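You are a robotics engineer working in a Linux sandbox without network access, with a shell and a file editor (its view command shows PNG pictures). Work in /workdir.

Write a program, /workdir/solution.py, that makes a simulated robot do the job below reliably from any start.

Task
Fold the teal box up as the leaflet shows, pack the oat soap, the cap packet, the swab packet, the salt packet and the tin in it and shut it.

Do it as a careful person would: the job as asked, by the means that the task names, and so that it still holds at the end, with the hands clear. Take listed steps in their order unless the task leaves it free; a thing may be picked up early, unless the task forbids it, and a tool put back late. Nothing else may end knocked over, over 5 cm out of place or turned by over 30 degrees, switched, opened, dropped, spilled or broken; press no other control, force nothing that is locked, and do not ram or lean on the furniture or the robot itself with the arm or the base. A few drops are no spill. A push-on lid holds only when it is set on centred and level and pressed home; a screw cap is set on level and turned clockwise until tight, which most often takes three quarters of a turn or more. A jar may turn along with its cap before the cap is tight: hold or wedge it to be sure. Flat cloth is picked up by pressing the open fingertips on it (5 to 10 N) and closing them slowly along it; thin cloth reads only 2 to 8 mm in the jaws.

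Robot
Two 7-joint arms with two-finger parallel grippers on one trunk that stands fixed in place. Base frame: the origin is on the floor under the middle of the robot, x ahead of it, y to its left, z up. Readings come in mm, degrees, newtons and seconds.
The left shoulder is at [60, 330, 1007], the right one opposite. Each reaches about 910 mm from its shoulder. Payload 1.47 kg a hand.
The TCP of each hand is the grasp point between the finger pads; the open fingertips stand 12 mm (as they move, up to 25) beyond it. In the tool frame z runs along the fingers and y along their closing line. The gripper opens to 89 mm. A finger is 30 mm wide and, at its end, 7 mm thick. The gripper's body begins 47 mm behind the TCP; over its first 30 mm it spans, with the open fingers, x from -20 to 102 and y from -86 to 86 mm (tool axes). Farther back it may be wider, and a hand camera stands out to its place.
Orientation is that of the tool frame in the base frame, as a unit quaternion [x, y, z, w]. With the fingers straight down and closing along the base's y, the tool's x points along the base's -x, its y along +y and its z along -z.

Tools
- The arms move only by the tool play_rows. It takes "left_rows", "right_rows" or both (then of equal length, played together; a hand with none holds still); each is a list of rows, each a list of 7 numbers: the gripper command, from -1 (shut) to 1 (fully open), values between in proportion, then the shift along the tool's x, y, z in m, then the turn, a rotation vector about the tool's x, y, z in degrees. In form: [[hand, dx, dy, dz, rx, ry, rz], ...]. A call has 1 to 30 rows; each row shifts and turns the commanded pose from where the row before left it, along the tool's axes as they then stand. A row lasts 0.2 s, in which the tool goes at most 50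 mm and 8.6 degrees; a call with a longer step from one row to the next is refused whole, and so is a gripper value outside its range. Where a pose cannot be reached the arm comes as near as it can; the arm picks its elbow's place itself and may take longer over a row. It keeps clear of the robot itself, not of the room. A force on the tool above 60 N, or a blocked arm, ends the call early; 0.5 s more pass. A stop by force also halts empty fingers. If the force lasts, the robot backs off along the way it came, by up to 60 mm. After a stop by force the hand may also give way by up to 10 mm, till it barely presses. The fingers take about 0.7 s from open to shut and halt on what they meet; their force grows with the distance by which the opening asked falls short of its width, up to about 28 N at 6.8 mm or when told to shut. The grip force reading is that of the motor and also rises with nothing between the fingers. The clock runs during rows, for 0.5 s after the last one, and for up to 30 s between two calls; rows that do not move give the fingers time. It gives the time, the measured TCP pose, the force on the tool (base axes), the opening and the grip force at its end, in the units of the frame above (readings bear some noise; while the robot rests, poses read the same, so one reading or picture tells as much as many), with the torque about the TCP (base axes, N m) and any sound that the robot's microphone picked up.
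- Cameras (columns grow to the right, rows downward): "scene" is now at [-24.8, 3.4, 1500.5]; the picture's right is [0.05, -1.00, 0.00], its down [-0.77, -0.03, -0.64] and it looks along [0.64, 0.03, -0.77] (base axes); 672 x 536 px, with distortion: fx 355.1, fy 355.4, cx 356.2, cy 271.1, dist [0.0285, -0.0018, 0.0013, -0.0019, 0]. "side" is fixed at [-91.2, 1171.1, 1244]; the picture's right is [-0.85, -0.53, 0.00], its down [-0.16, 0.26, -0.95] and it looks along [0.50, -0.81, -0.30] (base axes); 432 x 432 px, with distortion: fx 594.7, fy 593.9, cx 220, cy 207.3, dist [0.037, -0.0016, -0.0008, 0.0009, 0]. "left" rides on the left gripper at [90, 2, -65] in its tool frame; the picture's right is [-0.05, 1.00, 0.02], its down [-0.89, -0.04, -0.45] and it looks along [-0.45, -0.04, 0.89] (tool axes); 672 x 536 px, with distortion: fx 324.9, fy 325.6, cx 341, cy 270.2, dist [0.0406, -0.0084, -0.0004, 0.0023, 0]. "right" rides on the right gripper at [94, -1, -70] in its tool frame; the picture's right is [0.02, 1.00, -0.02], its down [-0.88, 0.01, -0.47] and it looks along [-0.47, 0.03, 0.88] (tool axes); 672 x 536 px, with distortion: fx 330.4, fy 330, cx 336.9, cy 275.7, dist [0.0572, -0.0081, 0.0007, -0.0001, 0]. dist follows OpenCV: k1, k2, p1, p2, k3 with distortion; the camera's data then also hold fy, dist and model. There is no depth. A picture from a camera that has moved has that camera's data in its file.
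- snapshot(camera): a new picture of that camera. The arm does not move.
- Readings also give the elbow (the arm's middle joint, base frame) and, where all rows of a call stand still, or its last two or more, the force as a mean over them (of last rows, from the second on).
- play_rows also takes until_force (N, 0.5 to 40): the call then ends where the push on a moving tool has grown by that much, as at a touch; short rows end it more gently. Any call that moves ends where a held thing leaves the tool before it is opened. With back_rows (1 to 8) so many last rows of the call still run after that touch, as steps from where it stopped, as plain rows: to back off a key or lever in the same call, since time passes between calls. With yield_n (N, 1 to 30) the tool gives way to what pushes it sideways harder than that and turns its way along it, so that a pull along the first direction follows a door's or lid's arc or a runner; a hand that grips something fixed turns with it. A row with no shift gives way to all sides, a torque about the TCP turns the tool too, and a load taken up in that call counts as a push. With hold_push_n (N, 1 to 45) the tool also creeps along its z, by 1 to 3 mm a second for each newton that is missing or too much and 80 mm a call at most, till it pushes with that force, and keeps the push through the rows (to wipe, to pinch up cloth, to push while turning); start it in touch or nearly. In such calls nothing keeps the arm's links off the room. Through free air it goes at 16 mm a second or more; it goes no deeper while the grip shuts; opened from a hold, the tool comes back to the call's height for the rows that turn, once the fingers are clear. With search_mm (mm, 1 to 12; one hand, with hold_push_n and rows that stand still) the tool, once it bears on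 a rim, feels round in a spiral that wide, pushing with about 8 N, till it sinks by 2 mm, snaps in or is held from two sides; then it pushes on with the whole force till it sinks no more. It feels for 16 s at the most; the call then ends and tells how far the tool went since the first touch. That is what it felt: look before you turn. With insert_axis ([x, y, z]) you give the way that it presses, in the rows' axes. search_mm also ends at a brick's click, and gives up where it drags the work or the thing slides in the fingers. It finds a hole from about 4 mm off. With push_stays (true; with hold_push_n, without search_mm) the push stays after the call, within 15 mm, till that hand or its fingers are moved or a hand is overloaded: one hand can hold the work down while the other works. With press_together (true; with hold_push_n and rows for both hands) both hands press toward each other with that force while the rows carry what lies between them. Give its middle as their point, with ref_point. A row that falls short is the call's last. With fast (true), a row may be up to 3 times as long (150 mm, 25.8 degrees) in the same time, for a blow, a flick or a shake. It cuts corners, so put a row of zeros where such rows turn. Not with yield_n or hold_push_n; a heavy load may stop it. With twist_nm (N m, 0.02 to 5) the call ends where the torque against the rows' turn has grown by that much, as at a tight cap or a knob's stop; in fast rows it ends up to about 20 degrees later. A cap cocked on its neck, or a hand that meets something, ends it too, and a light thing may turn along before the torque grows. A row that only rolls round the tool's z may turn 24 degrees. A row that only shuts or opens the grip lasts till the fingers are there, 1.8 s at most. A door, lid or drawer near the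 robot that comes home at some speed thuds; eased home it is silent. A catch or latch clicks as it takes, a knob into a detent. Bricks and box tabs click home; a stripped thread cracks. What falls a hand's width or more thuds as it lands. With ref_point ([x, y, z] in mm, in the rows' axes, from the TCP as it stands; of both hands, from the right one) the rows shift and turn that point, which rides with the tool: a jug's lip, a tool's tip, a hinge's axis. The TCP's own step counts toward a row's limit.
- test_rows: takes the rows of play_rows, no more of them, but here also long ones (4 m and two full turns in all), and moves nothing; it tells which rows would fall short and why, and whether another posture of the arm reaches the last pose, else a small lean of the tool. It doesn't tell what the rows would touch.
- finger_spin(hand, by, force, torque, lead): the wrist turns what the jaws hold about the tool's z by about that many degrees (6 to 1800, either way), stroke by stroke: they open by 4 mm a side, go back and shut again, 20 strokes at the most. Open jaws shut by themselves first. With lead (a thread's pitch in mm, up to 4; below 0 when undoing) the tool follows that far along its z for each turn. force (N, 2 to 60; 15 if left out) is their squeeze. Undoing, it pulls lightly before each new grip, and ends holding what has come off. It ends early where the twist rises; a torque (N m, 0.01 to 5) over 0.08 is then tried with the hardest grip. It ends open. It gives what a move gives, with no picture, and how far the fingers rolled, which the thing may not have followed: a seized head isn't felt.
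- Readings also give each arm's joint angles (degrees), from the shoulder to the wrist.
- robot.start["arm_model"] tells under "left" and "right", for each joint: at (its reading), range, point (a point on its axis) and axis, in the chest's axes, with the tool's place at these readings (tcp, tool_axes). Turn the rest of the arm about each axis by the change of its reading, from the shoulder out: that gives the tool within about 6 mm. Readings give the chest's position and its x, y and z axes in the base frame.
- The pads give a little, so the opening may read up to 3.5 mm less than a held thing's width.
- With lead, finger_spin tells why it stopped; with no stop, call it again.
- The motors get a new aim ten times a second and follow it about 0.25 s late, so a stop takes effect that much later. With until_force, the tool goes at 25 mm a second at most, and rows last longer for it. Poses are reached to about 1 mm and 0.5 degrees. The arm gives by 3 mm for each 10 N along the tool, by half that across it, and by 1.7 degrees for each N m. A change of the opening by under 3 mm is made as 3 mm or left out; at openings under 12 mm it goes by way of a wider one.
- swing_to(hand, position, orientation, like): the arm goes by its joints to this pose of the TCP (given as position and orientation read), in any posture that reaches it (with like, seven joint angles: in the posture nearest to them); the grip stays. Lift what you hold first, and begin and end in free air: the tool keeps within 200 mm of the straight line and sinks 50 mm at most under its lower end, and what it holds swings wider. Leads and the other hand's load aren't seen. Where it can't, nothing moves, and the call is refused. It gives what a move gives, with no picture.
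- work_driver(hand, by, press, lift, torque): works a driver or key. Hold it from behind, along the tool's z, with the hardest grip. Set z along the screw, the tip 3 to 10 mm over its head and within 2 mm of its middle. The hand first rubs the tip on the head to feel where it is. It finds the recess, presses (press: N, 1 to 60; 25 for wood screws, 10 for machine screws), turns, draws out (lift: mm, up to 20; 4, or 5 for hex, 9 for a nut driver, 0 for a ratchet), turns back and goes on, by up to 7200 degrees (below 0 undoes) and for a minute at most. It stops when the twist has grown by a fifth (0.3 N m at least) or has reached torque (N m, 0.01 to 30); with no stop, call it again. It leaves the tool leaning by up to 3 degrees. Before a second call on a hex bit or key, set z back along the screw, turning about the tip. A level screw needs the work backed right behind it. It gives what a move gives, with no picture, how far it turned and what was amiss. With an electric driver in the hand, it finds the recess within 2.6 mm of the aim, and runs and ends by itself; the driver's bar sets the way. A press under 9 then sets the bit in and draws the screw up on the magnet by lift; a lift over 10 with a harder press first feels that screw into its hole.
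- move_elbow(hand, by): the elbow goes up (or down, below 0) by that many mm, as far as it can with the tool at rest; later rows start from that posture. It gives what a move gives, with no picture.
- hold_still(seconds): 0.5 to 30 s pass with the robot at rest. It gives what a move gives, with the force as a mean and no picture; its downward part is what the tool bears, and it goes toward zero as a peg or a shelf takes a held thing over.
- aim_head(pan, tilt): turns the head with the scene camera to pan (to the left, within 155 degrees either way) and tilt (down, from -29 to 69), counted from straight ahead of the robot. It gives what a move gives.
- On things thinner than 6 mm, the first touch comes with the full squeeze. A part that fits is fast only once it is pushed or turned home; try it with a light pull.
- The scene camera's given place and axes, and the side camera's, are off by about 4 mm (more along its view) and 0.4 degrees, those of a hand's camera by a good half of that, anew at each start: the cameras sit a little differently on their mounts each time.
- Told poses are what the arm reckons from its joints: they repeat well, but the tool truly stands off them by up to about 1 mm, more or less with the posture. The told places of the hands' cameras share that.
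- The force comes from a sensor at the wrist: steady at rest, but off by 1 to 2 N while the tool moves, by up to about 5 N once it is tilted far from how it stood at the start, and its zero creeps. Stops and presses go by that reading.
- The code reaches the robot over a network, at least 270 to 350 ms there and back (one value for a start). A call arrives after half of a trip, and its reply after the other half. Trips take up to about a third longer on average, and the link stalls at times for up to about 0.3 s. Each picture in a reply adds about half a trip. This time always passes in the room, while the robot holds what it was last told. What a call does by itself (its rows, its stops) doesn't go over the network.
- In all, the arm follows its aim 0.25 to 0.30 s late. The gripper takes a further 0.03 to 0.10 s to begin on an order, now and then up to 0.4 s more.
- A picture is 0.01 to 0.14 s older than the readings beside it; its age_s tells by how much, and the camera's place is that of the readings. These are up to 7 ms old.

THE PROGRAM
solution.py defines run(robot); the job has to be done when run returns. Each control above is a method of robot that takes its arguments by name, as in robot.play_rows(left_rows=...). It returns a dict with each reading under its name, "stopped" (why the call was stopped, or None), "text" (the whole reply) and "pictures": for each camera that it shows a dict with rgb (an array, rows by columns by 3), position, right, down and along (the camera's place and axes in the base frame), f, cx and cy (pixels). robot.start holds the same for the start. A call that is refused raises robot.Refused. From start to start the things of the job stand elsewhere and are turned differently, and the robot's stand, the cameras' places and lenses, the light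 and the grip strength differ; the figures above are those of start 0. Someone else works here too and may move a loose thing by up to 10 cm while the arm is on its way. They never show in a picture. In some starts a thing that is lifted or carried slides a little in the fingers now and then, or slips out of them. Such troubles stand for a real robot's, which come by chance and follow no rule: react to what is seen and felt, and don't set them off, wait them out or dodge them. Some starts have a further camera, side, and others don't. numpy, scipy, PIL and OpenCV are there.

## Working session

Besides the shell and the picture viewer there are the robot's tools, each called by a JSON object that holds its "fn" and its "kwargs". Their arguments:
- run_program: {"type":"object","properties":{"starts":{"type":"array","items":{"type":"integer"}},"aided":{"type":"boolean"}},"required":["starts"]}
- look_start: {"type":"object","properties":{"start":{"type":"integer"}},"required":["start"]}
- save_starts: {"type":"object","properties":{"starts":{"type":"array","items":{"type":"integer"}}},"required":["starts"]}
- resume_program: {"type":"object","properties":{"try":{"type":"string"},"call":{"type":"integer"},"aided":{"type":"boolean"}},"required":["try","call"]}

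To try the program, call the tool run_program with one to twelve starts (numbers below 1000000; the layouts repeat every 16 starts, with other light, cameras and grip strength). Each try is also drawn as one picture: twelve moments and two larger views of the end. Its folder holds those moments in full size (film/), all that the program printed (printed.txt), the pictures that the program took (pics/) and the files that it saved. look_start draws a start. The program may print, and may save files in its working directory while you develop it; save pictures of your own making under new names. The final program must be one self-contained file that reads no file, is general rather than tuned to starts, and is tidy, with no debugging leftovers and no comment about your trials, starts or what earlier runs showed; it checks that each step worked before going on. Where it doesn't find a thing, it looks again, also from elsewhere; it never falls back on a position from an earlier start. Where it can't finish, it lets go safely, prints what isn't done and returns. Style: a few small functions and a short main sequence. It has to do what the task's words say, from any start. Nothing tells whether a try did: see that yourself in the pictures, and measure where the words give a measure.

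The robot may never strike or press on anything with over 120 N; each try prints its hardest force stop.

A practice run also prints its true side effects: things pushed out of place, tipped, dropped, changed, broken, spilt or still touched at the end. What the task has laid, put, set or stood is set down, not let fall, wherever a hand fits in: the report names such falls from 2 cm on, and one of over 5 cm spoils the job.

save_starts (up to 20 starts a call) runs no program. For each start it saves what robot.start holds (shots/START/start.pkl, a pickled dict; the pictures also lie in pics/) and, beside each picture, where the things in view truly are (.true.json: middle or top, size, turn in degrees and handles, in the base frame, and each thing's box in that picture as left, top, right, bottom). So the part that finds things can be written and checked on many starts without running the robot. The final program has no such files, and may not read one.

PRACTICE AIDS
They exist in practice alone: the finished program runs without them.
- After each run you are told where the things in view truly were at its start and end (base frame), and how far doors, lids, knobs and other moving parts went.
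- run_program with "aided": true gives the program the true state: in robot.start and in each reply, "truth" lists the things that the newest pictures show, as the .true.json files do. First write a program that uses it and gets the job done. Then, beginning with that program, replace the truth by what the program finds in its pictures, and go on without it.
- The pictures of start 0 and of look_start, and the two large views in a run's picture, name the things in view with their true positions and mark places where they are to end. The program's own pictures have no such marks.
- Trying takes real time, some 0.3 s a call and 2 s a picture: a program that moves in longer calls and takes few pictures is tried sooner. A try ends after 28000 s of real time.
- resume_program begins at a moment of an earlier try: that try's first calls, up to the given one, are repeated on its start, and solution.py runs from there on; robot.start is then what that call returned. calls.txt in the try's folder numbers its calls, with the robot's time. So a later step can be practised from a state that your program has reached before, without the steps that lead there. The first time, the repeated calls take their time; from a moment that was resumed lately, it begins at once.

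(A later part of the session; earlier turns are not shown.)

```bash
cd /workdir && grep -n "is not in its place" -r src && cat src/5*.py
```

```text
src/6_pack.py:261:    raise Trouble(f'the {name} is not in its place')


# ---------------------------------------------------------------- folding

def slope(out, angle):
    """The direction of a panel that points `out` when flat, folded up by an angle."""
    return vec(*ray(out) * ray(angle)[0], ray(angle)[1])


def between(start, goal):
    return [start._replace(origin=start.origin + f * (goal.origin - start.origin),
                           yaw=start.yaw + f * (goal.yaw - start.yaw)) for f in np.linspace(0, 1, 15)]


def draw_near(box, name, slack=7):
    """Drag the box to the station by a side that stands."""
    def grip(frame, gap=0):
        return frame.pose((84.5 * np.sign(PANELS[name].hinge[0]), 30, 30), tool(90), gap=gap)

    arm, station, ends = box.front, box.site.station, vec((0, -150, 0), (0, 310, 0))
    box.overlook()
    for _ in range(4):
        if np.all(abs(station.local(box.frame.world(ends)) - ends) < vec(1, 3, 1) * slack):
            return
        box.stand_by(box.rear)
        box.visit(arm, grip(box.frame, 36))
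        arm.follow(grip(box.frame), dwell=1)
        arm.follow(*map(grip, between(box.frame, station)))
        arm.follow(grip(station, 36), dwell=.6)
        box.frame = station
        box.overlook()
    raise Trouble('the box does not follow the hand')


def look_over(box, _):
    """See that the box has not strayed from the station, if it has a side to be dragged by."""
    side = max(SIDES, key=box.angles.get)
    if box.angles[side] > 70 and box.angles['lid'] < 12:
        draw_near(box, side, 18)
    else:
        box.overlook()


def side_on(out, corner):
    """The turn that offers a panel the narrow side of the fingers above this corner."""
    return tool(out if corner is HEEL else out + 180, 3, out + 180)


def catch_edge(arm, outward):
    """Slide the fingers along the table until they push against the card's edge."""
    arm.follow(arm.moved(-5 * UP, pace=3))
    for _ in range(2):
        if arm.force()[2] < 2.5:
            arm.follow(arm.moved(-arm.give(4 * UP) - .5 * UP, pace=3))
    down = 4.5 if arm.force()[2] >= 2.5 else 0    # no table lies under an overhanging edge
    for _ in range(8):
        arm.bear(9.5 * outward + down * UP)
        if arm.force() @ outward - arm.force()[2] > 7.5 - down:
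            return
    raise Trouble('the fingers did not catch the edge of the card')


def prise(box, arm, name, aside, corner):
    """Rub a flat panel up by its edge: first a little, which gives a better hold, then far."""
    def along(a):
        return box.frame.axes @ slope(out, a)

    def rub(*angles):
        pivot = arm.give(arm.force()) - length * along(angles[0])
        pushes = {a: np.interp(a, (25, 66), (push, 7)) * along(a) - along(a + 90) for a in angles}
        arm.follow(*[arm.moved(pivot + length * along(a) - arm.give(pushes[a])) for a in angles], dwell=.6)

    def beside(a, clear=14):
        return box.pose(hinge + (length + clear) * slope(out, a), side_on(out, corner), corner)

    _, hinge, out, length, _ = PANELS[name]
    hinge, push, stages = hinge + (0, aside, 0), 10.5, [17, 66]
    box.visit(arm, beside(3, 9))
    while stages:
        catch_edge(arm, along(0))
        hinge = hinge + ((arm.where(corner) - box.frame.world(hinge)) @ along(0) - length) * slope(out, 0)
        rub(0, 3, 5)
        for _ in range(5):
            if 1.5 < (lack := push - arm.force() @ along(0)) < 8:    # on a slippery table the card gives way
                arm.bear(arm.force() + lack * along(0), .4)
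        rub(5, *steps(9, stages[0], 7))
        slipped = len(stages) > 1 and arm.force() @ along(17) < 3
        arm.follow(*map(beside, steps(stages[0], 8, 25)), beside(3, 5))
        if not slipped:
            del stages[0]
        elif (push := push + 1.7) > 16:
            raise Trouble(f'the {name} slips off the fingers')
    box.angles[name] = 30
    box.locate(15, np.inf)


def push_over(box, arm, hinge, out, length, corner, angle, dwell):
    """Fold a half raised panel on from outside, far enough to make up for its springing back."""
    def pose(a, clear=0):
        reach = length * slope(out, a) - 14 * UP if a <= 90 else (length - 14) * slope(out, a) + 1.5 * UP
        return box.pose(hinge + reach + clear * slope(out, 0), side_on(out, corner), corner)

    arm.follow(pose(22, 16), *map(pose, steps(22, angle, 8)), dwell=dwell)
    arm.follow(*map(pose, steps(angle, .43 * angle, 12)))


# Where the card is pinned, where along the crease it is prised and pushed, how far, and where it is to rest.
FOLDS = {
    'near side': ((52, 55), 50, -20, 158, 90),
    'far side': ((-52, 55), 50, -20, 158, 90),
    'far wing': ((-55, 236), 242, 279, 166, 97),
    'near wing': ((50, 236), 242, 279, 166, 97),
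    'flap': ((0, 228), 0, 0, 94, 50),
}


def fold_up(box, name):
    part, ((across, pinned), prised, pushed, angle, rest) = PANELS[name], FOLDS[name]
    corner, dwell = (HEEL, 1) if name == 'flap' else (TOE, 4.5)
    end = -1 if 'side' in name else 1
    if end < 0 and (box.frame.axes @ part.hinge)[1] * box.rear.side > 35:    # it faces the rear arm
        end, pinned, prised, pushed = 1, -pinned, -prised, -pushed
    worker, helper = (box.rear, box.front)[::end]
    hinge = part.hinge + (0, pushed, 0)
    box.stand_by(worker, {0: -125 * end, 90: 90, 180: 0}[part.out])
    box.pin(helper, across, pinned)
    if box.angles[name] < 22:
        prise(box, worker, name, prised, corner)
    else:
        box.visit(worker, box.pose(hinge + 68 * slope(part.out, 0) + 8 * UP, side_on(part.out, corner), corner))
    push_over(box, worker, hinge, part.out, part.length, corner, angle + box.overfold[name], dwell)
    box.angles.update({ear: -20 for ear in PANELS if PANELS[ear].parent == name})    # the floor bends them back
    box.check(worker, name, rest)


def touch_up(box, name):
    if box.measure(name, box.overlook()) < FOLDS[name][-1] - 9:
        fold_up(box, name)


def fold_in(box, name):
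    """Sweep an ear inward, low and near its tip so that its side wall stays up."""
    def pose(a, clear=0):
        along, inward = ray(a)
        reach = (side * (.6 - 43 * inward + 8 * np.clip(4 * along, -1, 1) + clear), end * (43 * along + 15), 9)
        return box.pose(part.hinge + reach, tool(part.out))

    if box.angles[name] > 80:    # a second look has found it in
        return
    part = PANELS[name]
    side, end = np.sign(part.hinge[:2])
    worker, helper = (box.rear, box.front)[::int(end)]
    if helper.force()[2] < 15:
        box.stand_by(worker)
        box.pin(helper, 0, -45 * end, 22)
    for angle in 155 + 3 * end + box.overfold[name] + vec(0, 10):
        box.visit(worker, pose(0, 52))
        worker.follow(*map(pose, steps(0, angle, 12)), dwell=2.4)
        worker.follow(*map(pose, steps(angle, 55, 15)), box.pose((0, 155 * end, 60), tool(part.out), pace=25))
        box.check(worker, name, 87, 12)
        if 'back' in name or box.angles[name] > 86:    # the front wall would catch on an ear that juts out
            return


def square_up(box, name):
    """Stand a side upright again after its ears have pulled it outward."""
    side = np.sign(PANELS[name].hinge[0])
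    away, upright, clear = (box.pose((x * side, 40, 30), tool(90, 15, 90)) for x in (135, 90, 101))
    if box.front.force()[2] < 15:
        box.pin(box.front, 0, -45, 22)
    box.visit(box.rear, away)
    box.rear.follow(upright, dwell=.4)
    box.rear.follow(clear)
    box.check(box.rear, name, 90)


def over_front(box, way):
    """Poses over the front panels, from (y, z, lean) of the fingers' leading edge."""
    return [box.pose((0, y, z), tool(-90, lean, -90), HEEL, pace=7) for y, z, lean in way]


def pin_for_front(box):
    if box.rear.force()[2] < 15:
        box.stand_by(box.front)
        box.pin(box.rear, 0, 55, 25)


def wedge_up(box, name):
    """Prise the inner wall up, then get under it and drive the front wall up with it."""
    wedge = (-210, 13, 24), (-172, 13, 24), (-161, 34, 28), (-138, 60, 28), (-108, 73, 28), (-81, 74, 25), (-66, 71, 15)
    pin_for_front(box)
    if sum(map(box.angles.get, creases(name))) < 20:
        prise(box, box.front, name, 0, HEEL)
    else:
        box.visit(box.front, *over_front(box, wedge[:1]))
    box.front.follow(*over_front(box, wedge), dwell=1)
    box.front.follow(*over_front(box, [(-90, 85, 20), (-160, 80, 20)]))
    box.angles.update({'wall top': 0, name: 29})
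    box.check(box.front, 'front wall', 44, 15)


def crease(box, name):
    """Press on the ridge, and towards the ears, until the narrow top of the double wall lies over."""
    def bear(newtons, drag, dwell):
        arm.bear(newtons * box.frame.axes @ (0, -drag, 1), dwell)
        if box.frame.local(arm.where())[1] > -72:
            box.angles.update(dict.fromkeys(SIDES, 75))
            raise Trouble('the front wall has passed the sides')

    way = (-145, 56, 20), (-128, 57, 20), (-103, 67, 20), (-80, 67, 15), (-76, 60.5, 2)
    arm = box.front
    for side in SIDES:
        if box.angles[side] < 80:
            square_up(box, side)
    pin_for_front(box)
    box.visit(arm, *over_front(box, [(-160, 60, 20)]))
    arm.follow(*over_front(box, way))
    for newtons in 9, 12, 22, 28:
        bear(newtons, .42, .4)
    for _ in range(8):
        ridge = arm.where()[2]
        bear(36, .3, 4)
        if arm.where()[2] > ridge - .25:
            break
    if not 51 < box.frame.local(arm.where())[2] < 56.5:
        raise Trouble(f'the {name} did not give way')
    box.angles.update({name: 52, 'inner wall': 25})
    box.check(arm, 'front wall', 50, 15)


def roll_over(box, name):
    """Close the open jaws over the double wall, which rolls the inner wall down, and press its tabs home."""
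    def pose(wall, depth, lean, gap):
        point = PANELS['front wall'].hinge + (54 - depth) * slope(-90, wall) + slope(-90, wall - 90)
        return box.pose(point, tool(0, lean, -90), vec(0, max(gap, 6) / 2, finger_length(gap)), gap)

    def close(rows, dwell=0):    # a panel that snaps away from a finger passes for a slip
        box.rig.follow({arm: [pose(*row) for row in rows], box.rear: [pin]}, dwell, heed_slips=False)

    def press_home(*forces):
        for newtons in forces:
            if not box.rig.clicks:
                arm.bear(newtons * UP, dwell=2)

    way = (30, 0, 40, 80), (55, 12, 45, 80), (88, 12, 45, 80), (89, 14, 45, 55), (90, 11, 20, 39), \
        (90, 20, 8, 33), (90, 31, 3, 27), (90, 41, 1, 16), (90, 44, 0, 16)
    pin_for_front(box)
    arm, pin = box.front, box.rear.moved()
    box.visit(arm, pose(*way[0]), 130)
    close(blend(way, 5))
    for _ in range(8):
        if arm.read('finger_gap') > 7:    # the tabs scrape over the floor
            close([(90, 44, 0, 0)], 2.4)
    press_home(20, 30, 36, 40)
    arm.follow(arm.eased()._replace(pace=4))
    arm.follow(arm.moved(gap=24), dwell=.6)
    box.angles.update({'wall top': 90, name: 90})
    box.check(arm, 'front wall', 90)
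    box.visit(arm, box.pose((0, -86, 60), tool(-90)))
    press_home(15, 25, 35, 40, 40, 40)
    if not box.rig.clicks:
        raise Trouble('the tabs did not click home')


def hold_ridge(box):
    """Pin the front wall with an edge of the fingers' end that lies almost level across its top."""
    box.visit(box.front, box.pose((0, -82, 66), tool(35, 31, -70)), 125)
    box.front.press(15)
    box.locate(8)


def behind_lid(box, way):
    """Poses behind the lid, from (angle, distance, lean) about the back wall's crease."""
    return [box.pose(PANELS['back wall'].hinge + distance * slope(90, angle), tool(90, lean, 90), HEEL, pace=14)
            for angle, distance, lean in way]


UNDER_LID = (32, 300, 28), (8, 270, 28), (7, 205, 28), (25, 185, 40), (50, 170, 50), (75, 160, 40)


def swing_up(box, name):
    """Crease the back wall by swinging the lid on its near wing, then push it upright."""
    def grip(angle, gap=0, up=0):
        swing = spin((1, 0, 0), angle)
        return box.pose(PANELS['back wall'].hinge + swing.apply((-78.5, 129, 18 + up)),
                        swing * spin((0, 1, 0), 6) * tool(90, 24, 90), gap=gap)

    arm, start = box.rear, max(box.angles[name], 0)
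    box.stand_by(arm)
    hold_ridge(box)
    box.visit(arm, grip(start, 36), 110 + 3 * start)
    arm.follow(grip(start), dwell=1)
    arm.follow(*map(grip, steps(start, 70, 4)), dwell=2)
    arm.follow(*map(grip, steps(70, 27, 4)))
    arm.follow(grip(27, 36), dwell=1)
    arm.follow(grip(27, 36, 50), *behind_lid(box, [(50, 270, 10), *UNDER_LID, (97, 160, 20)]), dwell=3)
    arm.follow(*behind_lid(box, [(70, 170, 40), (45, 190, 45), (22, 215, 35), (22, 290, 30)]))
    box.angles[name] = 32
    if box.measure(name, box.overlook(np.inf)) < 20:
        raise Trouble(f'the {name} sprang back too far')


def on_lid(angle, along, inside=-1):
    """A point by the lid, which has swung by an angle from lying flat, on the upright back wall."""
    return PANELS['back wall'].hinge + 54 * UP + along * slope(90, angle) + inside * slope(90, angle + 90)


def over_lid(box, angles, along, leans):
    return [box.pose(on_lid(angle, along), tool(90, np.interp(angle, angles, leans), 90), HEEL, pace=8)
            for angle in steps(*angles, 3)]


def tuck_flap(box):
    """The rear fingers' end lies flat on the lid's root, which holds the box and sets the lid's angle.

    The front fingers push the flap's tip past the front wall, and it slides in along them.
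    """
    def rock(start, end):
        rear.follow(*[Pose(rear.tcp + rear.turn.apply(TIP), box.pose(UP, tool(90, 180 - angle, 90)).turn)
                      for angle in steps(start, end, 1)], dwell=1)

    def steer(flap, clear=0):
        tip = on_lid(158, *((166.7, 0) + 46.2 * ray(flap)))
        return box.pose(tip - (0, clear, 13), tool(-90, np.interp(flap, (70, 100), (-8, 2)), -90), HEEL)

    rear, front = box.rear, box.front
    rock(153, 158)
    rear.press(20)
    if box.frame.local(rear.where())[2] < 45:
        raise Trouble('the lid got away from the fingers')
    front.follow(*over_front(box, [(-125, 40, 30), (-157, 82, 30)]))
    front.feel_to(steer(45, 30), *map(steer, steps(45, 100, 5)))
    rock(158, 172)
    front.follow(steer(100, 70))
    rock(172, 179)
    rear.follow(rear.eased(1.2), rear.moved(40 * UP))


def shut(box, name):
    """Push the lid over, with the front fingers as a stop for the box; tuck its flap in and press it down."""
    arm = box.rear
    box.stand_by(arm)
    if box.angles[name] < 80:
        above, stop = over_front(box, [(-122, 80, 30), (-89.5, 35, 30)])
        box.visit(box.front, above)
        box.front.feel_to(stop)
        arm.follow(*behind_lid(box, [*UNDER_LID, (88, 160, 25), (86, 73, 27)]), *over_lid(box, (90, 153), 17, (27, 27)))
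        tuck_flap(box)
    arm.follow(*over_lid(box, (160, 181.5), 102, (10, 0)), dwell=3)
    arm.follow(arm.moved(30 * UP, pace=4))
    box.lift(arm, 200)
    box.angles = dict.fromkeys(PANELS, 90)
    views = box.overlook(np.inf)
    if overflow(views, box.frame, box_faces(box.angles)) > .1 or box.measure(name, views) < 84:
        raise Trouble(f'the {name} sprang open again')
```

```bash
cd /workdir && cat src/6_pack.py src/7_main.py
```

```text
# ---------------------------------------------------------------- picking and placing

Site = namedtuple('Site', 'table sides leaflet station aims places')
Grasp = namedtuple('Grasp', 'cost pose width awry room')

# Where each thing goes in the box: x, y, and whether the jaws take it by its ends.
SLOTS = {'oat soap': (-48, -25, True), 'cap packet': (-35, 46, False), 'swab packet': (41, -28, False),
         'salt packet': (0, -27, True), 'tin': (35, 46, False)}


@cache
def hand_shape(gap):
    """Points on the edges of the hand and its camera, in the tool frame."""
    finger, knuckle = gap / 2, 52 + .38 * gap
    flank = vec((15, finger + 7, 24), (15, finger + 12, 14), (15, finger + 15, -28), (15, knuckle, -36),
                (22, knuckle, -65), (45, 40, -85), (40, 40, -260))
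    flank = np.vstack([flank, flank[::-1] * (-1, 1, 1)])
    camera = vec((30, 23, -60), (110, 23, -58), (121, 23, -80), (40, 23, -110))
    return rim([shape * (1, side, 1) for shape in (flank, camera) for side in (1, -1)], 8)[0]


def search_table(box):
    """Rough places of all the things, from the head's camera."""
    box.rig.withdraw()
    scene, (table, (right, left), leaflet, *_) = box.rig.look('scene'), box.site
    hidden = scene.cover([leaflet.world(LEAFLET), leaflet.world(LEAFLET * (1.25, 1, 0))])
    return find_things(scene, table.grid(np.arange(6, 600, 3), np.arange(right + 20, left - 20, 3)), hidden)


def look_down_at(rig, place):
    """The arm on that side, and its camera's view of the place from above."""
    arm, other = rig.arms[::1 if place[1] > 0 else -1]
    other.park()
    offset = (place - arm.shoulder)[:2]
    heading = bearing(offset) + arm.side * np.interp(np.linalg.norm(offset), (350, 550), (80, 0))
    arm.settle(Pose(place + 400 * UP, tool(heading, LENS_TILT, heading + 180), LENS))
    arm.follow(arm.moved(gap=89))
    return arm, rig.look(arm.name)


def likely_places(box, name):
    """Where to look for a thing, and how good a likeness has to be there."""
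    yield box.site.places[name], SURE
    yield search_table(box)[name], SURE
    for place in box.frame.origin, *box.site.table.grid((110, 270), np.arange(-500, 501, 200)).reshape(-1, 3):
        yield place, SURE
    yield box.site.places[name], FAINT
    yield search_table(box)[name], FAINT


def find_thing(box, name):
    """The arm that is over the thing, the thing and its neighbours."""
    for place, least in likely_places(box, name):
        for _ in range(2):
            arm, view = look_down_at(box.rig, place)
            others = [spot_thing(view, other, at, 80) for other, at in box.site.places.items()
                      if other != name and np.linalg.norm(at - place) < 200]
            thing = spot_thing(view, name, place, 170, others)
            if thing.score < least or box.site.table.local(thing.frame.origin)[0] < 0:
                break
            if np.linalg.norm(thing.frame.origin - place) < 50:
                box.site.places[name] = thing.frame.origin
                return arm, thing, [other for other in others if other.score > FAINT
                                    and np.linalg.norm(other.frame.origin - thing.frame.origin) > 25]
            place = thing.frame.origin
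    raise Trouble(f'the {name} is nowhere to be seen')


def obstacles(box, others):
    leaflet = box.site.leaflet
    faces = [leaflet.world(LEAFLET * (1, share, 1)) for share in np.linspace(.04, 1, 13)]
    faces += [leaflet.world([(0, y, 0), (154, y, 261), (193, y, 0)]) for y in (-170, 170)]
    faces += [other.frame.world(footprint(other) + z * UP) for other in others for z in (8, 19)]
    walls = rim(box_faces(box.angles), 5)[0]
    return np.vstack([rim(faces, 5)[0], box.frame.world(walls[walls[:, 2] > 5])])


def choose_grasp(arm, thing, around):
    """The best grasp: upright, wide open and as the slot asks, if room and reach allow."""
    styles = [(pitch, 22, 0, 4) for pitch in range(-35, 31, 5)] + [(0, 13, aside, 10) for aside in (-8, 0, 8)]
    grasps, around = [], KDTree(around)
    for quarter, (pitch, play, aside, height) in product(range(0, 360, 15 if thing.name == 'tin' else 90), styles):
        ends = quarter % 180 == 90 and thing.length > thing.width
        width, heading = thing.length if ends else thing.width, thing.frame.yaw + quarter
        pose = Pose(thing.frame.origin + (height + (6, 15) @ abs(ray(pitch))) * UP, tool(heading, pitch, heading),
                    vec(aside, 0, finger_length(width) - 6), min(width + play, 89))
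        tcp = pose.point - pose.turn.apply(pose.at)
        if arm.stretch(tcp, pose.turn) > 633 or not arm.can_turn_to(pose):
            continue
        swept = np.vstack([hand_shape(pose.gap) - rise * UP for rise in range(0, 280, 40)]
                          + [hand_shape(width - 8), hand_shape(width - 26)])    # no wall may come between the jaws
        room = min(30, around.query(tcp + pose.turn.apply(swept), distance_upper_bound=30)[0].min())
        awry = abs(pitch) + 20 * (ends != SLOTS[thing.name][2])
        cost = (awry + height + abs(aside) + np.interp(room, (0, 5, 15, 30), (250, 60, 2, 0)) + 6 * max(0, width - 72)
                + (pose.turn * arm.turn.inv()).magnitude() / 3.5)
        grasps.append(Grasp(cost, pose, width, awry, room))
    if not grasps:
        raise Trouble(f'the {thing.name} is out of reach')
    return min(grasps, key=lambda grasp: grasp.cost)


def pick_up(arm, thing, pose, width, aims):
    """Grip a thing gently. The jaws' aim is kept for the next time, when a dent would mislead the camera."""
    shaft, way = -pose.turn.apply(UP), (thing.name, width > thing.width)
    arm.follow(*[pose._replace(point=pose.point + shaft * rise / shaft[2], pace=FAST) for rise in (280, 150, 60)])
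    view = arm.rig.look(arm.name)
    again = spot_thing(view, thing.name, thing.frame.origin, 70)
    if again.score < .3 or np.linalg.norm(again.frame.origin - thing.frame.origin) > 18:
        raise Trouble(f'the {thing.name} has moved')
    aim = aims.get(way) or outer_width(view, again, lean_and_heading(pose.turn)[1], width) - KINDS[thing.name].squeeze
    arm.feel_to(pose)
    for gap in aim - 3.05 * np.arange(3):    # by the least steps: cartons crush
        arm.follow(arm.moved(gap=gap), dwell=.8, heed_slips=False)
        if arm.read('grasp_force') > 1.7:
            aims[way] = np.clip(arm.read('finger_gap') - 2.1, aim - .6, aim)    # jaws that halt near their aim may jerk
            return
    raise Trouble(f'the jaws missed the {thing.name}')


def raised(route, around):
    """A route's poses, raised in a single arch over whatever is in the way of the hand and its load."""
    load = Frame(TIP).grid(range(-40, 41, 10), (-25, 0, 25)).reshape(-1, 3)
    shape, plan = np.vstack([hand_shape(route[0][2]), load]), KDTree(around[:, :2])
    lifts = []
    for tcp, turn, _ in route:
        points = tcp + turn.apply(shape)
        pairs = KDTree(points[:, :2]).sparse_distance_matrix(plan, 14, output_type='ndarray')
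        lifts.append(np.max(around[pairs['j'], 2] - points[pairs['i'], 2] + 16, initial=0))
    lifts = maximum_filter1d(lifts, 3)
    lifts = np.minimum(np.maximum.accumulate(lifts), np.maximum.accumulate(lifts[::-1])[::-1])
    return [Pose(tcp + lift * UP, turn, 0 * UP, gap, 30) for (tcp, turn, gap), lift in zip(route, lifts)]


def carry(box, arm, goal, around):
    """Take what the hand holds over a pose by the lowest way: straight, or along a lane beside the box."""
    arm.follow(arm.moved((THING_HEIGHT + 11) * UP))
    (_, start, level), (_, end, _) = box.frame.local(vec(arm.where(goal.at), goal.point))
    goal = goal._replace(point=vec(*goal.point[:2], arm.where(goal.at)[2]), gap=arm.gap, pace=20)
    turns = arm.turn, goal.turn, box.pose(UP, tool(-90)).turn
    lanes = [[goal._replace(point=box.frame.world((x, y, level)), turn=turn) for y, turn in zip((start, end), pair)]
             for x in (90, 145, 175) for pair in product(turns, turns)]
    ways = [raised(arm.route([arm.moved(), *lane, goal]), around)
            for lane in ([], *lanes) if all(map(arm.can_turn_to, lane))]
    arm.follow(*min(ways, key=lambda way: sum(pose.point[2] - arm.tcp[2] + 10 for pose in way)))
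    arm.follow(arm.moved((goal.point - arm.where(goal.at)) * (1, 1, 0)))    # small errors add up on a long way


def set_down(box, arm, grasp):
    """Lower what the hand still holds until it stands, let go of it and rise."""
    for landings in range(4):
        height = arm.where(grasp.at)[2] - grasp.point[2]
        if arm.read('grasp_force') < 1 or landings and height < 14:
            break
        if landings:    # it has come down on a wall's edge
            inward = vec(*ray(bearing(box.frame.origin - arm.where(grasp.at))), 0)
            arm.follow(arm.moved(4 * UP), arm.moved(4 * UP + inward * height / 8))
        arm.follow(arm.moved((grasp.point[2] - 6 - arm.where(grasp.at)[2]) * UP), until_force=3)
    arm.follow(arm.moved(gap=min(89, arm.read('finger_gap') + 9)), dwell=.8)
    arm.follow(arm.moved(60 * UP))
    arm.rise(CLEAR_HEIGHT)


def outside(frame, points, x, ys):
    """How far points lie outside the strip up to x and between the ys of a frame."""
    local = frame.local(points)
    return np.hypot(np.maximum(abs(local[..., 0]) - x, 0), local[..., 1] - np.clip(local[..., 1], *ys))


def leeway(box, points):
    """How far points are from the work on the blank, on its way to the station and there."""
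    station = box.site.station
    swept = [outside(frame, points, 150, (-215, 370)) for frame in between(box.frame, station)]
    return np.min([outside(box.frame, points, 180, (-40, 70)), *swept, outside(station, points, 180, (-250, 400))], 0)


def spare_spot(box, arm, name):
    table, (right, left), *_, places = box.site
    spots = table.grid(np.arange(70, 260, 10), np.arange(right + 70, left - 70, 10)).reshape(-1, 3)
    reach = np.linalg.norm((spots - arm.shoulder)[:, :2], axis=1)
    apart = np.min([np.linalg.norm(spots - at, axis=1) for other, at in places.items() if other != name], 0)
    free = (leeway(box, spots) > 70) & (300 < reach) & (reach < 690)
    costs = np.linalg.norm(spots - places[name], axis=1) + 10 * np.maximum(0, 130 - apart) + 1e4 * ~free
    return spots[np.argmin(costs)]


def free_slot(box, thing):
    """The place and heading nearest to a thing's slot at which it fits in, along with the fingers."""
    *slot, ends = SLOTS[thing.name]
    grid = Frame(0 * UP).grid(np.arange(-120, 120), np.arange(-120, 120))
    taken = 10. * (abs(grid).max(2) > 82)
    for other in box.packed.values():
        taken += outside(other.frame, grid, other.length / 2, (-other.width / 2, other.width / 2)) == 0
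    held, free = (thing.length, thing.width) if ends else (thing.width, thing.length)
    size, detour = (int(held) + 28 | 1, int(free) | 1), np.linalg.norm(grid[..., :2] - slot, axis=2)
    crowded = 3000 * cv2.GaussianBlur(taken, (0, 0), 2.5)
    turned, *spot = best([25 * ends - detour - cv2.blur(crowded, size),
                          25 * (not ends) - detour - cv2.blur(crowded, size[::-1])])
    return grid[tuple(spot)], -90 * turned


def move_thing(box, arm, thing, around, grasp, slot=None):
    """Take a thing to a slot or, if there is none or the grasp is not fit for it, to a spare spot."""
    pose = grasp.pose
    if slot and not grasp.awry:
        goal = box.pose(slot[0], tool(slot[1]), pose.at)
    else:
        goal = pose._replace(point=spare_spot(box, arm, thing.name))
    try:
        pick_up(arm, thing, pose, grasp.width, box.site.aims)
        carry(box, arm, goal, around)
    finally:
        box.site.places[thing.name] = vec(*arm.where(pose.at)[:2], box.site.table.origin[2])
        set_down(box, arm, pose)


def clear_away(box, name):
    for _ in range(TRIES):
        arm, thing, others = find_thing(box, name)
        if leeway(box, thing.frame.origin) > 50:
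            return
        around = obstacles(box, others)
        move_thing(box, arm, thing, around, choose_grasp(arm, thing, around))
    raise Trouble(f'the {name} is still in the way')


def nudge(box, seat):
    """Press on a thing that lies against a wall of the box, and slide it inward."""
    arm, inward = box.rear, np.clip(-seat.origin / 2, -16, 16) * (1, 1, 0)
    box.stand_by(box.front)
    box.stand_by(arm)
    hold_ridge(box)
    box.visit(arm, box.pose(np.clip(seat.origin, -62, 62) + 62 * UP, tool(0)))
    arm.follow(arm.moved(-55 * UP), until_force=2)
    arm.press(5)
    arm.follow(arm.moved(box.frame.axes @ inward, pace=3))
    box.rig.withdraw()


def pack(box, name, slack=9):
    """Move a thing until it is seen in the box, clear of where the lid's wings and flap come down."""
    box.packed.pop(name, None)
    for _ in range(TRIES):
        arm, thing, others = find_thing(box, name)
        if outside(box.frame, thing.frame.origin, 83, (-88, 86)) < 100:
            box.locate(slack=.15)
        around = obstacles(box, others)
        grasp, slot = choose_grasp(arm, thing, around), free_slot(box, thing)
        seat = Frame(box.frame.local(thing.frame.origin), box.frame.flip * (thing.frame.yaw - box.frame.yaw))
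        astray = abs(vec(*seat.origin - slot[0], nearest(seat.yaw, 0, 90) * (name != 'tin'))).max()
        jutting = outside(box.frame, thing.frame.world(footprint(thing)), 76, (-77, 88)).max()
        cramped = grasp.room < 6 and abs(seat.origin).max() < 83
        if not jutting and (astray < slack or cramped):
            box.packed[name] = thing._replace(frame=seat)
            return
        if cramped:
            nudge(box, seat)
        else:
            move_thing(box, arm, thing, around, grasp, slot)
    raise Trouble(f'the {name} is not in its place')


def check_on(box, name):
    pack(box, name, np.inf)


# ---------------------------------------------------------------- the job

def find_blank(view):
    origin, yaw, _ = find_box(view, Frame(DESK_HEIGHT * UP), [{}], 180)[0]
    rough = Frame(origin, nearest(yaw, 0, 180), 1 if -90 <= yaw < 90 else -1)
    return align([view], [tealness(view)], rough, box_faces({}), find_height=True)[0]


def feel_card(arm, view, blank):
    """The height of the card's middle, by a touch where nothing lies on it."""
    spots = blank.grid((0,), (0, 70, 140, 210))
    bare = spots[best(view.sample(cv2.blur(np.float32(tealness(view) > .5), (61, 61)), spots).round(1))]
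    arm.follow(Pose(bare + 45 * UP, tool(90), pace=FAST))
    if not arm.follow(arm.moved(-80 * UP, pace=3), until_force=3):
        raise Trouble('the fingers did not reach the table')
    height = arm.where()[2] - CARD / 2
    arm.rise(CLEAR_HEIGHT)
    return height


def work_place(table, flip):
    """Along the table's edge, between the arms, with the near panels overhanging."""
    start = table.moved((108, 0, 0))
    return start.moved((0, -120 * flip - start.origin[1], CARD / 2))._replace(flip=flip)


def survey(rig):
    """Find the blank, take the table's height by touch, and tune the cameras on the blank."""
    rig.withdraw()
    rig.reply = rig.robot.aim_head(pan=0, tilt=52)
    blank, views = find_blank(rig.look('scene')), []
    middle = np.minimum(blank.world((0, 75, 390)), (560, 1e4, 1e4))
    for arm in rig.arms:
        for heading in 90 * arm.side, -90 * arm.side:
            arm.follow(Pose(middle + (0, heading, 0), tool(heading), LENS, 89, FAST))
            views.append(rig.look(arm.name))
        if arm is rig.right:
            height = feel_card(arm, views[-1], blank)
        arm.park()
    scene = rig.look('scene')
    if np.linalg.norm(find_blank(scene).origin - blank.origin) > 12:
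        raise Trouble('the blank has moved')
    blank.origin[2] = height
    every = [scene, *views]
    blank = align(every, [*map(tealness, every)], blank, box_faces({}), rig.camera_errors.values())[0]
    for view in every:    # only part of the difference is the camera's cast: the card's colour varies too
        view.gains[:] = (TEAL / np.median(view.rgb[tealness(view) > .5], 0)) ** .6
    table, sides = find_table(scene, views, blank)
    box = Box(rig, Site(table, sides, find_leaflet(scene, table), work_place(table, blank.flip), {}, {}), blank)
    box.site.places.update(search_table(box))
    return box


def plan(box):
    """The steps of the job, in the leaflet's order."""
    # The table's edge would catch the fingers where the near side is flush with it.
    flush = abs(box.site.table.local(box.frame.world((-140, 50, 0)))[0]) < 14
    first, second = SIDES if flush else SIDES[::-1]
    return [*[(clear_away, name) for name in KINDS], (look_over, 'box'),
            (fold_up, first), (draw_near, first), (fold_up, second),
            *[(fold_in, f'{side} {end} ear') for end in ('front', 'back') for side in ('near', 'far')],
            *[(square_up, side) for side in SIDES],
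            (wedge_up, 'inner wall'), (crease, 'wall top'), (roll_over, 'inner wall'),
            (fold_up, 'far wing'), (fold_up, 'near wing'), (fold_up, 'flap'),
            (touch_up, 'far wing'), (touch_up, 'near wing'), (swing_up, 'back wall'),
            *[(step, name) for step in (pack, check_on) for name in SLOTS], (look_over, 'box'), (shut, 'lid')]


def resume(box, name):
    box.search(name)
    look_over(box, name)


def persist(robot, step, recover):
    """Take a step; where it goes wrong, recover and take it anew."""
    for failures in range(TRIES):
        try:
            if failures:
                recover()
            return step()
        except (Trouble, robot.Refused) as trouble:
            print(f'A step went wrong: {trouble}.')
    raise Trouble(f'{TRIES} tries failed')


def run(robot):
    rig, undone = Rig(robot), [(survey, 'table')]
    try:
        box = persist(robot, partial(survey, rig), rig.withdraw)
        undone = plan(box)
        while undone:
            step, name = undone[0]
            persist(robot, partial(step, box, name), partial(resume, box, name))
            undone.pop(0)
        print('The box is folded, packed and shut.')
    except Trouble:
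        print('Not done:', ', '.join(f"{step.__name__.replace('_', ' ')} the {name}" for step, name in undone))
    with suppress(Trouble):
        persist(robot, rig.withdraw, rig.wait)
```

```bash
cd /workdir && cat src/1_core.py; ls dev; ls runs/131_start5054/pics | sort -n | awk 'NR>150 && NR<420' | tr '\n' ' '
```

```text
"""Fold the teal box, pack the five things in it and shut it.

Lengths are in mm, angles in degrees and forces in newtons. The box frame has its
origin in the middle of the box's floor, x pointing away from the robot and y towards
the lid. One hand pins the card while the other folds it: the "front" hand works at the
front wall's end of the blank, the "rear" hand at the lid's end.
"""
import re
from collections import namedtuple
from contextlib import suppress
from functools import cache, partial
from itertools import product

import cv2
import numpy as np
from scipy.ndimage import maximum_filter1d
from scipy.optimize import least_squares, linear_sum_assignment
from scipy.spatial import KDTree
from scipy.spatial.transform import Rotation as Rot

TRIES = 7


class Trouble(Exception):
    """A step did not work out."""


def vec(*values):
    return np.array(values, float)


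def ray(angle):
    return vec(np.cos(np.radians(angle)), np.sin(np.radians(angle)))


def bearing(v):
    return float(np.degrees(np.arctan2(v[1], v[0])))


def nearest(angle, to, period=360):
    return to + (angle - to + period / 2) % period - period / 2


def spin(axis, angle):
    return Rot.from_rotvec(np.multiply(axis, angle), degrees=True)


def steps(start, end, size):
    return np.linspace(start, end, 2 + int(abs(end - start) / size))


def blend(keys, count):
    """Rows of numbers that lead through the keys in so many steps each."""
    return [row for a, b in zip(keys, keys[1:]) for row in np.linspace(a, b, count + 1)[1:]]


# ---------------------------------------------------------------- arms

UP = vec(0, 0, 1)
TIP = vec(0, 0, 24.3)       # middle of the shut fingers' end, in the tool frame
TOE = vec(15, 0, 24.3)      # its edge on the camera's side
HEEL = vec(-15, 0, 24.3)    # its other edge
LENS = vec(92, 0, -67)
LENS_TILT = 27
CAMERA_ERROR = vec(2.5, 2.5, 2.5, .25, .25, .25, .007, .15, .15)    # its usual size; see View
CLEAR_HEIGHT = 1000         # above everything but the leaflet
FAST, SLOW = 45, 11         # mm a row, in free air and near things

# The tool, turned by `turn`, has its point `at` on `point`; it gets there at `pace`.
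Pose = namedtuple('Pose', 'point turn at gap pace', defaults=(TIP, 0, SLOW))


def tool(heading, lean=0, towards=0):
    """Fingers down, the camera on the side `heading`, the wrist leaning `towards`."""
    return spin(vec(*ray(towards + 90), 0), lean) * spin(UP, heading) * spin((1, 0, 0), 180)


def lean_and_heading(turn):
    shaft = -turn.apply(UP)
    lean = vec(*ray(bearing(shaft) + 90), 0) * np.degrees(np.arccos(np.clip(shaft[2], -1, 1)))
    return lean, bearing((spin(lean, -1) * turn).apply((1, 0, 0)))


def finger_length(gap):
    return float(np.interp(gap, (0, 11, 22, 44, 67, 89), (24.3, 25.1, 24.9, 23.3, 19.2, 12)))


class Arm:
    """One arm, with the pose that it was last told to take."""

    def __init__(self, rig, name):
        self.rig, self.name = rig, name
        self.side = 1 if name == 'left' else -1
        self.shoulder = vec(60, 330 * self.side, 1007)
        self.gap = self.read('finger_gap')
        self.sync()

    def read(self, key):
        return self.rig.reply[f'{self.name}_{key}']

    def force(self):
        return vec(*self.read('force'))

    def where(self, at=TIP):
        return self.read('position') + Rot.from_quat(self.read('orientation')).apply(at)

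    def sync(self):
        self.tcp, self.turn = vec(*self.read('position')), Rot.from_quat(self.read('orientation'))

    def stretch(self, tcp, turn):
        """Distance from the shoulder to the wrist's bending joint."""
        offset = turn.inv().apply(tcp - self.shoulder) - 247 * UP
        return np.hypot(np.hypot(*offset[:2]) - 76, offset[2])

    def can_turn_to(self, pose):
        roll = lean_and_heading(pose.turn)[1] - bearing(pose.point - self.shoulder)
        return abs(nearest(roll + 10 * self.side, 0)) < 160

    def resolve(self, pose):
        """TCP and turn for a pose, leaning towards the shoulder where the reach needs it."""
        axis = vec(*ray(bearing(pose.point - self.shoulder) - 90), 0)
        for lean in np.arange(0, 45, .5):
            turn = spin(axis, lean) * pose.turn
            tcp = pose.point - turn.apply(pose.at)
            if self.stretch(tcp, turn) < 637:
                break
        return tcp, turn

    def route(self, poses):
        """The poses, filled in to one (tcp, turn, gap) a row."""
        forearm = self.where(-247 * UP) - self.read('elbow')
        tcp, (lean, heading) = self.tcp, lean_and_heading(self.turn)
        heading = nearest(heading, bearing(forearm) + self.side * self.read('joint angles')[6])
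        route = []
        for pose in poses:
            goal, turn = self.resolve(pose)
            to_lean, to_heading = lean_and_heading(turn)
            to_heading = nearest(to_heading, heading)
            if abs(to_heading - heading) > 40:    # go round the way that the wrist allows
                to_heading = nearest(to_heading, bearing(goal - self.shoulder) - 10 * self.side)
            swing = np.hypot(np.linalg.norm(to_lean - lean), to_heading - heading)
            count = int(max(np.linalg.norm(goal - tcp) / pose.pace, swing / 7.2)) + 1
            for f in np.arange(1, count + 1) / count:
                turn = spin(lean + f * (to_lean - lean), 1) * tool(heading + f * (to_heading - heading))
                route.append((tcp + f * (goal - tcp), turn, pose.gap))
            tcp, lean, heading = goal, to_lean, to_heading
        return route

    def row(self, tcp, turn, gap):
        shift = self.turn.inv().apply(tcp - self.tcp) / 1000
        roll = (self.turn.inv() * turn).as_rotvec(degrees=True)
        self.tcp, self.turn, self.gap = tcp, turn, gap
        return [float(v) for v in (np.clip(gap / 44.4 - 1, -1, 1), *shift, *roll)]

    def moved(self, shift=0, **changes):
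        """The present pose, shifted."""
        return Pose(self.tcp + shift, self.turn, 0 * UP, self.gap)._replace(**changes)

    def follow(self, *poses, **options):
        return self.rig.follow({self: poses}, **options)

    def feel_to(self, *poses):
        """Go through poses gently; nothing ought to be in the way."""
        if self.follow(*poses, until_force=5):
            raise Trouble('the fingers met something on their way')

    def give(self, force):
        """How far the arm yields to a force on the tool."""
        out = self.tcp - self.shoulder
        span, axes = np.hypot(*out[:2]), spin(UP, bearing(out))
        compliance = vec((550, 0, .48 * span), (0, 1.65 * span, 0), (.48 * span, 0, 1.13 * span))
        return axes.apply(compliance @ axes.inv().apply(force) / 1000)

    def eased(self, share=1):
        """The pose in which the push on the tool is gone, or more than that."""
        return self.moved(self.give(share * self.force()), pace=6)

    def bear(self, force, dwell=0):
        """Shift the aim by as much as brings the force on the tool to this one."""
        self.follow(self.moved(-self.give(force - self.force()), pace=3.5), dwell=dwell)

    def press(self, newtons):
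        """Bear down on what is under the fingers."""
        drift = self.force() * (1, 1, 0)
        for _ in range(6):
            self.bear(newtons * UP + drift)
            if self.force()[2] > .8 * newtons:
                return
        raise Trouble('the fingers found nothing to press on')

    def rise(self, height):
        """Ease off whatever the fingers press on, then go straight up to a height."""
        rise = height - self.where()[2]
        if rise > 20:
            eased = self.give(1.2 * self.force()) * (np.linalg.norm(self.force()) > 5)
            self.follow(*[self.moved(eased + up * UP, pace=pace) for up, pace in ((0, 6), (10, SLOW), (rise, FAST))])

    def settle(self, pose):
        """Go to a pose in free air by the joints, with the elbow up."""
        tcp, turn = self.resolve(pose)
        out = bearing(tcp - self.shoulder)
        roll = nearest(lean_and_heading(turn)[1] - out, -10 * self.side)
        self.rig.reply = self.rig.robot.swing_to(
            hand=self.name, position=tcp.tolist(), orientation=turn.as_quat().tolist(),
            like=[-self.side * out, 0, 0, 115, 0, 65, self.side * roll])
        self.rig.wait()
        self.sync()

    def park(self):
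        rest = Pose(vec(330, 560 * self.side, 1050), tool(0))
        if np.linalg.norm(self.where() - rest.point) > 5:
            self.settle(rest)

    def withdraw(self):
        """Let go of the card and take the hand aside."""
        if self.where()[2] < CLEAR_HEIGHT - 100:
            self.follow(self.eased())
            self.follow(self.moved(gap=max(self.gap, 16)), dwell=.6)
        self.rise(CLEAR_HEIGHT)
        self.park()


class Rig:
    """The robot, with its latest readings."""

    def __init__(self, robot):
        self.robot = robot
        self.wait()
        self.arms = self.left, self.right = Arm(self, 'left'), Arm(self, 'right')
        self.clicks = 0
        self.camera_errors = {name: 0 * CAMERA_ERROR for name in ('left', 'right', 'scene')}
        self.colour_gains = {name: np.ones(3) for name in self.camera_errors}

    def wait(self, seconds=.5):
        self.reply = self.robot.hold_still(seconds=seconds)

    def follow(self, plans, dwell=0, heed_slips=True, **options):
        """Lead arms through their poses together. Tells whether a wanted touch ended it."""
        routes = {arm: arm.route(poses) for arm, poses in plans.items()}
        ahead = range(max(map(len, routes.values())) + int(dwell * 5))
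        while ahead:
            rows = {f'{arm.name}_rows': [arm.row(*route[min(i, len(route) - 1)]) for i in ahead[:30]]
                    for arm, route in routes.items()}
            self.reply = self.robot.play_rows(**rows, **options)
            self.clicks += self.reply['text'].count('click')
            if 'crack' in self.reply['text']:
                print('Something was heard to crack.')
            stop, played = self.reply['stopped'], 30
            if stop or 'out of reach' in self.reply['text']:
                short = max(np.linalg.norm(arm.tcp - arm.read('position')) for arm in routes)
                for arm in self.arms if stop else routes:
                    arm.sync()
                if stop and 'until_force' in options:
                    return True
                if not heed_slips and (slip := re.search(r'row (\d+).*left the tool', stop or '')):
                    played = max(1, int(slip[1]))
                elif stop or short > 8:
                    raise Trouble(stop or 'a pose is out of reach')
            ahead = ahead[played:]
        return False

    def withdraw(self):
        lower, higher = sorted(self.arms, key=lambda arm: arm.tcp[2])
        with suppress(Trouble, self.robot.Refused):    # the other arm may be in its way
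            higher.withdraw()
        lower.withdraw()
        higher.withdraw()

    def look(self, camera):
        picture = self.robot.snapshot(camera=camera)['pictures'][camera]
        return View(picture, self.camera_errors[camera], self.colour_gains[camera])
back053.py
cal2.py
cal3.py
close055.py
close056.py
crease_pinned.py
cross.py
det.sh
e1.py
e2.py
e3.py
e4.py
e5.py
e6.py
e7.py
e8.py
e9.py
ed.py
ends.py
falsepos.py
falsepos2.py
front.py
grip_exp.py
hic.sh
last.sh
latch042.py
lib0.py
lib1.py
lint.py
looks.py
margins.py
meas.py
merr.py
mont.py
off.py
probe.py
res.py
roll_iwfirst.py
seat.py
sh.sh
shim.py
simcarry.py
spots.py
spots2.py
survey.py
surveys.py
tints3.py
vis.py
w2.py
w3.py
w4.py
widths.py
x1.py
x2.py
431_left.json 431_left.png 433_left.json 433_left.png 442_scene.json 442_scene.png 443_left.json 443_left.png 465_scene.json 465_scene.png 466_left.json 466_left.png 471_left.json 471_left.png 473_left.json 473_left.png 482_scene.json 482_scene.png 483_left.json 483_left.png 501_scene.json 501_scene.png 502_left.json 502_left.png 506_left.json 506_left.png 508_left.json 508_left.png 516_scene.json 516_scene.png 517_left.json 517_left.png 518_right.json 518_right.png 523_scene.json 523_scene.png 524_left.json 524_left.png 525_right.json 525_right.png 534_scene.json 534_scene.png 535_left.json 535_left.png 536_right.json 536_right.png 556_scene.json 556_scene.png 557_left.json 557_left.png 558_right.json 558_right.png 564_right.json 564_right.png 566_right.json 566_right.png 579_right.json 579_right.png 580_scene.json 580_scene.png 581_left.json 581_left.png 582_right.json 582_right.png 592_scene.json 592_scene.png 593_left.json 593_left.png 594_right.json 594_right.png 614_right.json 614_right.png 615_scene.json 615_scene.png 616_left.json 616_left.png 617_right.json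 617_right.png 627_scene.json 627_scene.png 628_left.json 628_left.png 629_right.json 629_right.png 648_right.json 648_right.png 649_scene.json 649_scene.png 650_left.json 650_left.png 651_right.json 651_right.png 661_scene.json 661_scene.png 662_left.json 662_left.png 663_right.json 663_right.png 682_right.json 682_right.png 683_scene.json 683_scene.png 684_left.json 684_left.png 685_right.json 685_right.png 695_scene.json 695_scene.png 696_left.json 696_left.png 697_right.json 697_right.png 706_scene.json 706_scene.png 711_scene.json 711_scene.png 712_left.json 712_left.png 713_right.json 713_right.png 714_scene.json 714_scene.png 715_left.json 715_left.png 716_right.json 716_right.png 721_scene.json 721_scene.png 722_left.json 722_left.png 723_right.json 723_right.png 729_right.json 729_right.png 730_scene.json 730_scene.png 731_left.json 731_left.png 732_right.json 732_right.png 742_scene.json 742_scene.png 743_left.json 743_left.png 744_right.json 744_right.png 763_right.json 763_right.png 764_scene.json 764_scene.png 765_left.json 765_left.png 766_right.json 766_right.png 776_scene.json 776_scene.png 777_left.json 777_left.png 778_right.json 778_right.png 798_right.json 798_right.png 799_scene.json 799_scene.png 800_left.json 800_left.png 801_right.json 801_right.png 811_scene.json 811_scene.png 812_left.json 812_left.png 813_right.json 813_right.png 832_right.json 832_right.png 833_scene.json 833_scene.png 834_left.json 834_left.png 835_right.json 835_right.png 845_scene.json 845_scene.png 846_left.json 846_left.png 847_right.json 847_right.png 867_right.json 867_right.png 868_scene.json 868_scene.png 869_left.json 869_left.png 870_right.json 870_right.png 880_scene.json 880_scene.png 881_left.json 881_left.png 882_right.json 882_right.png 901_right.json 901_right.png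 902_scene.json 902_scene.png 903_left.json 903_left.png 904_right.json 904_right.png 914_scene.json 914_scene.png 915_left.json 915_left.png 916_right.json 916_right.png 935_right.json 935_right.png 936_scene.json 936_scene.png 937_left.json 937_left.png 938_right.json 938_right.png 948_scene.json 948_scene.png 949_left.json 949_left.png 950_right.json 950_right.png 967_scene.json 967_scene.png 972_scene.json 972_scene.png 973_left.json 973_left.png 974_right.json 974_right.png 975_scene.json 975_scene.png 976_left.json 976_left.png 977_right.json 977_right.png 982_scene.json 982_scene.png 983_left.json 983_left.png 984_right.json 984_right.png 990_right.json 990_right.png 991_scene.json 991_scene.png 992_left.json 992_left.png 993_right.json 993_right.png 1003_scene.json 1003_scene.png 1004_left.json 1004_left.png 1005_right.json 1005_right.png 1024_right.json 1024_right.png 1025_scene.json 1025_scene.png 1026_left.json 
```

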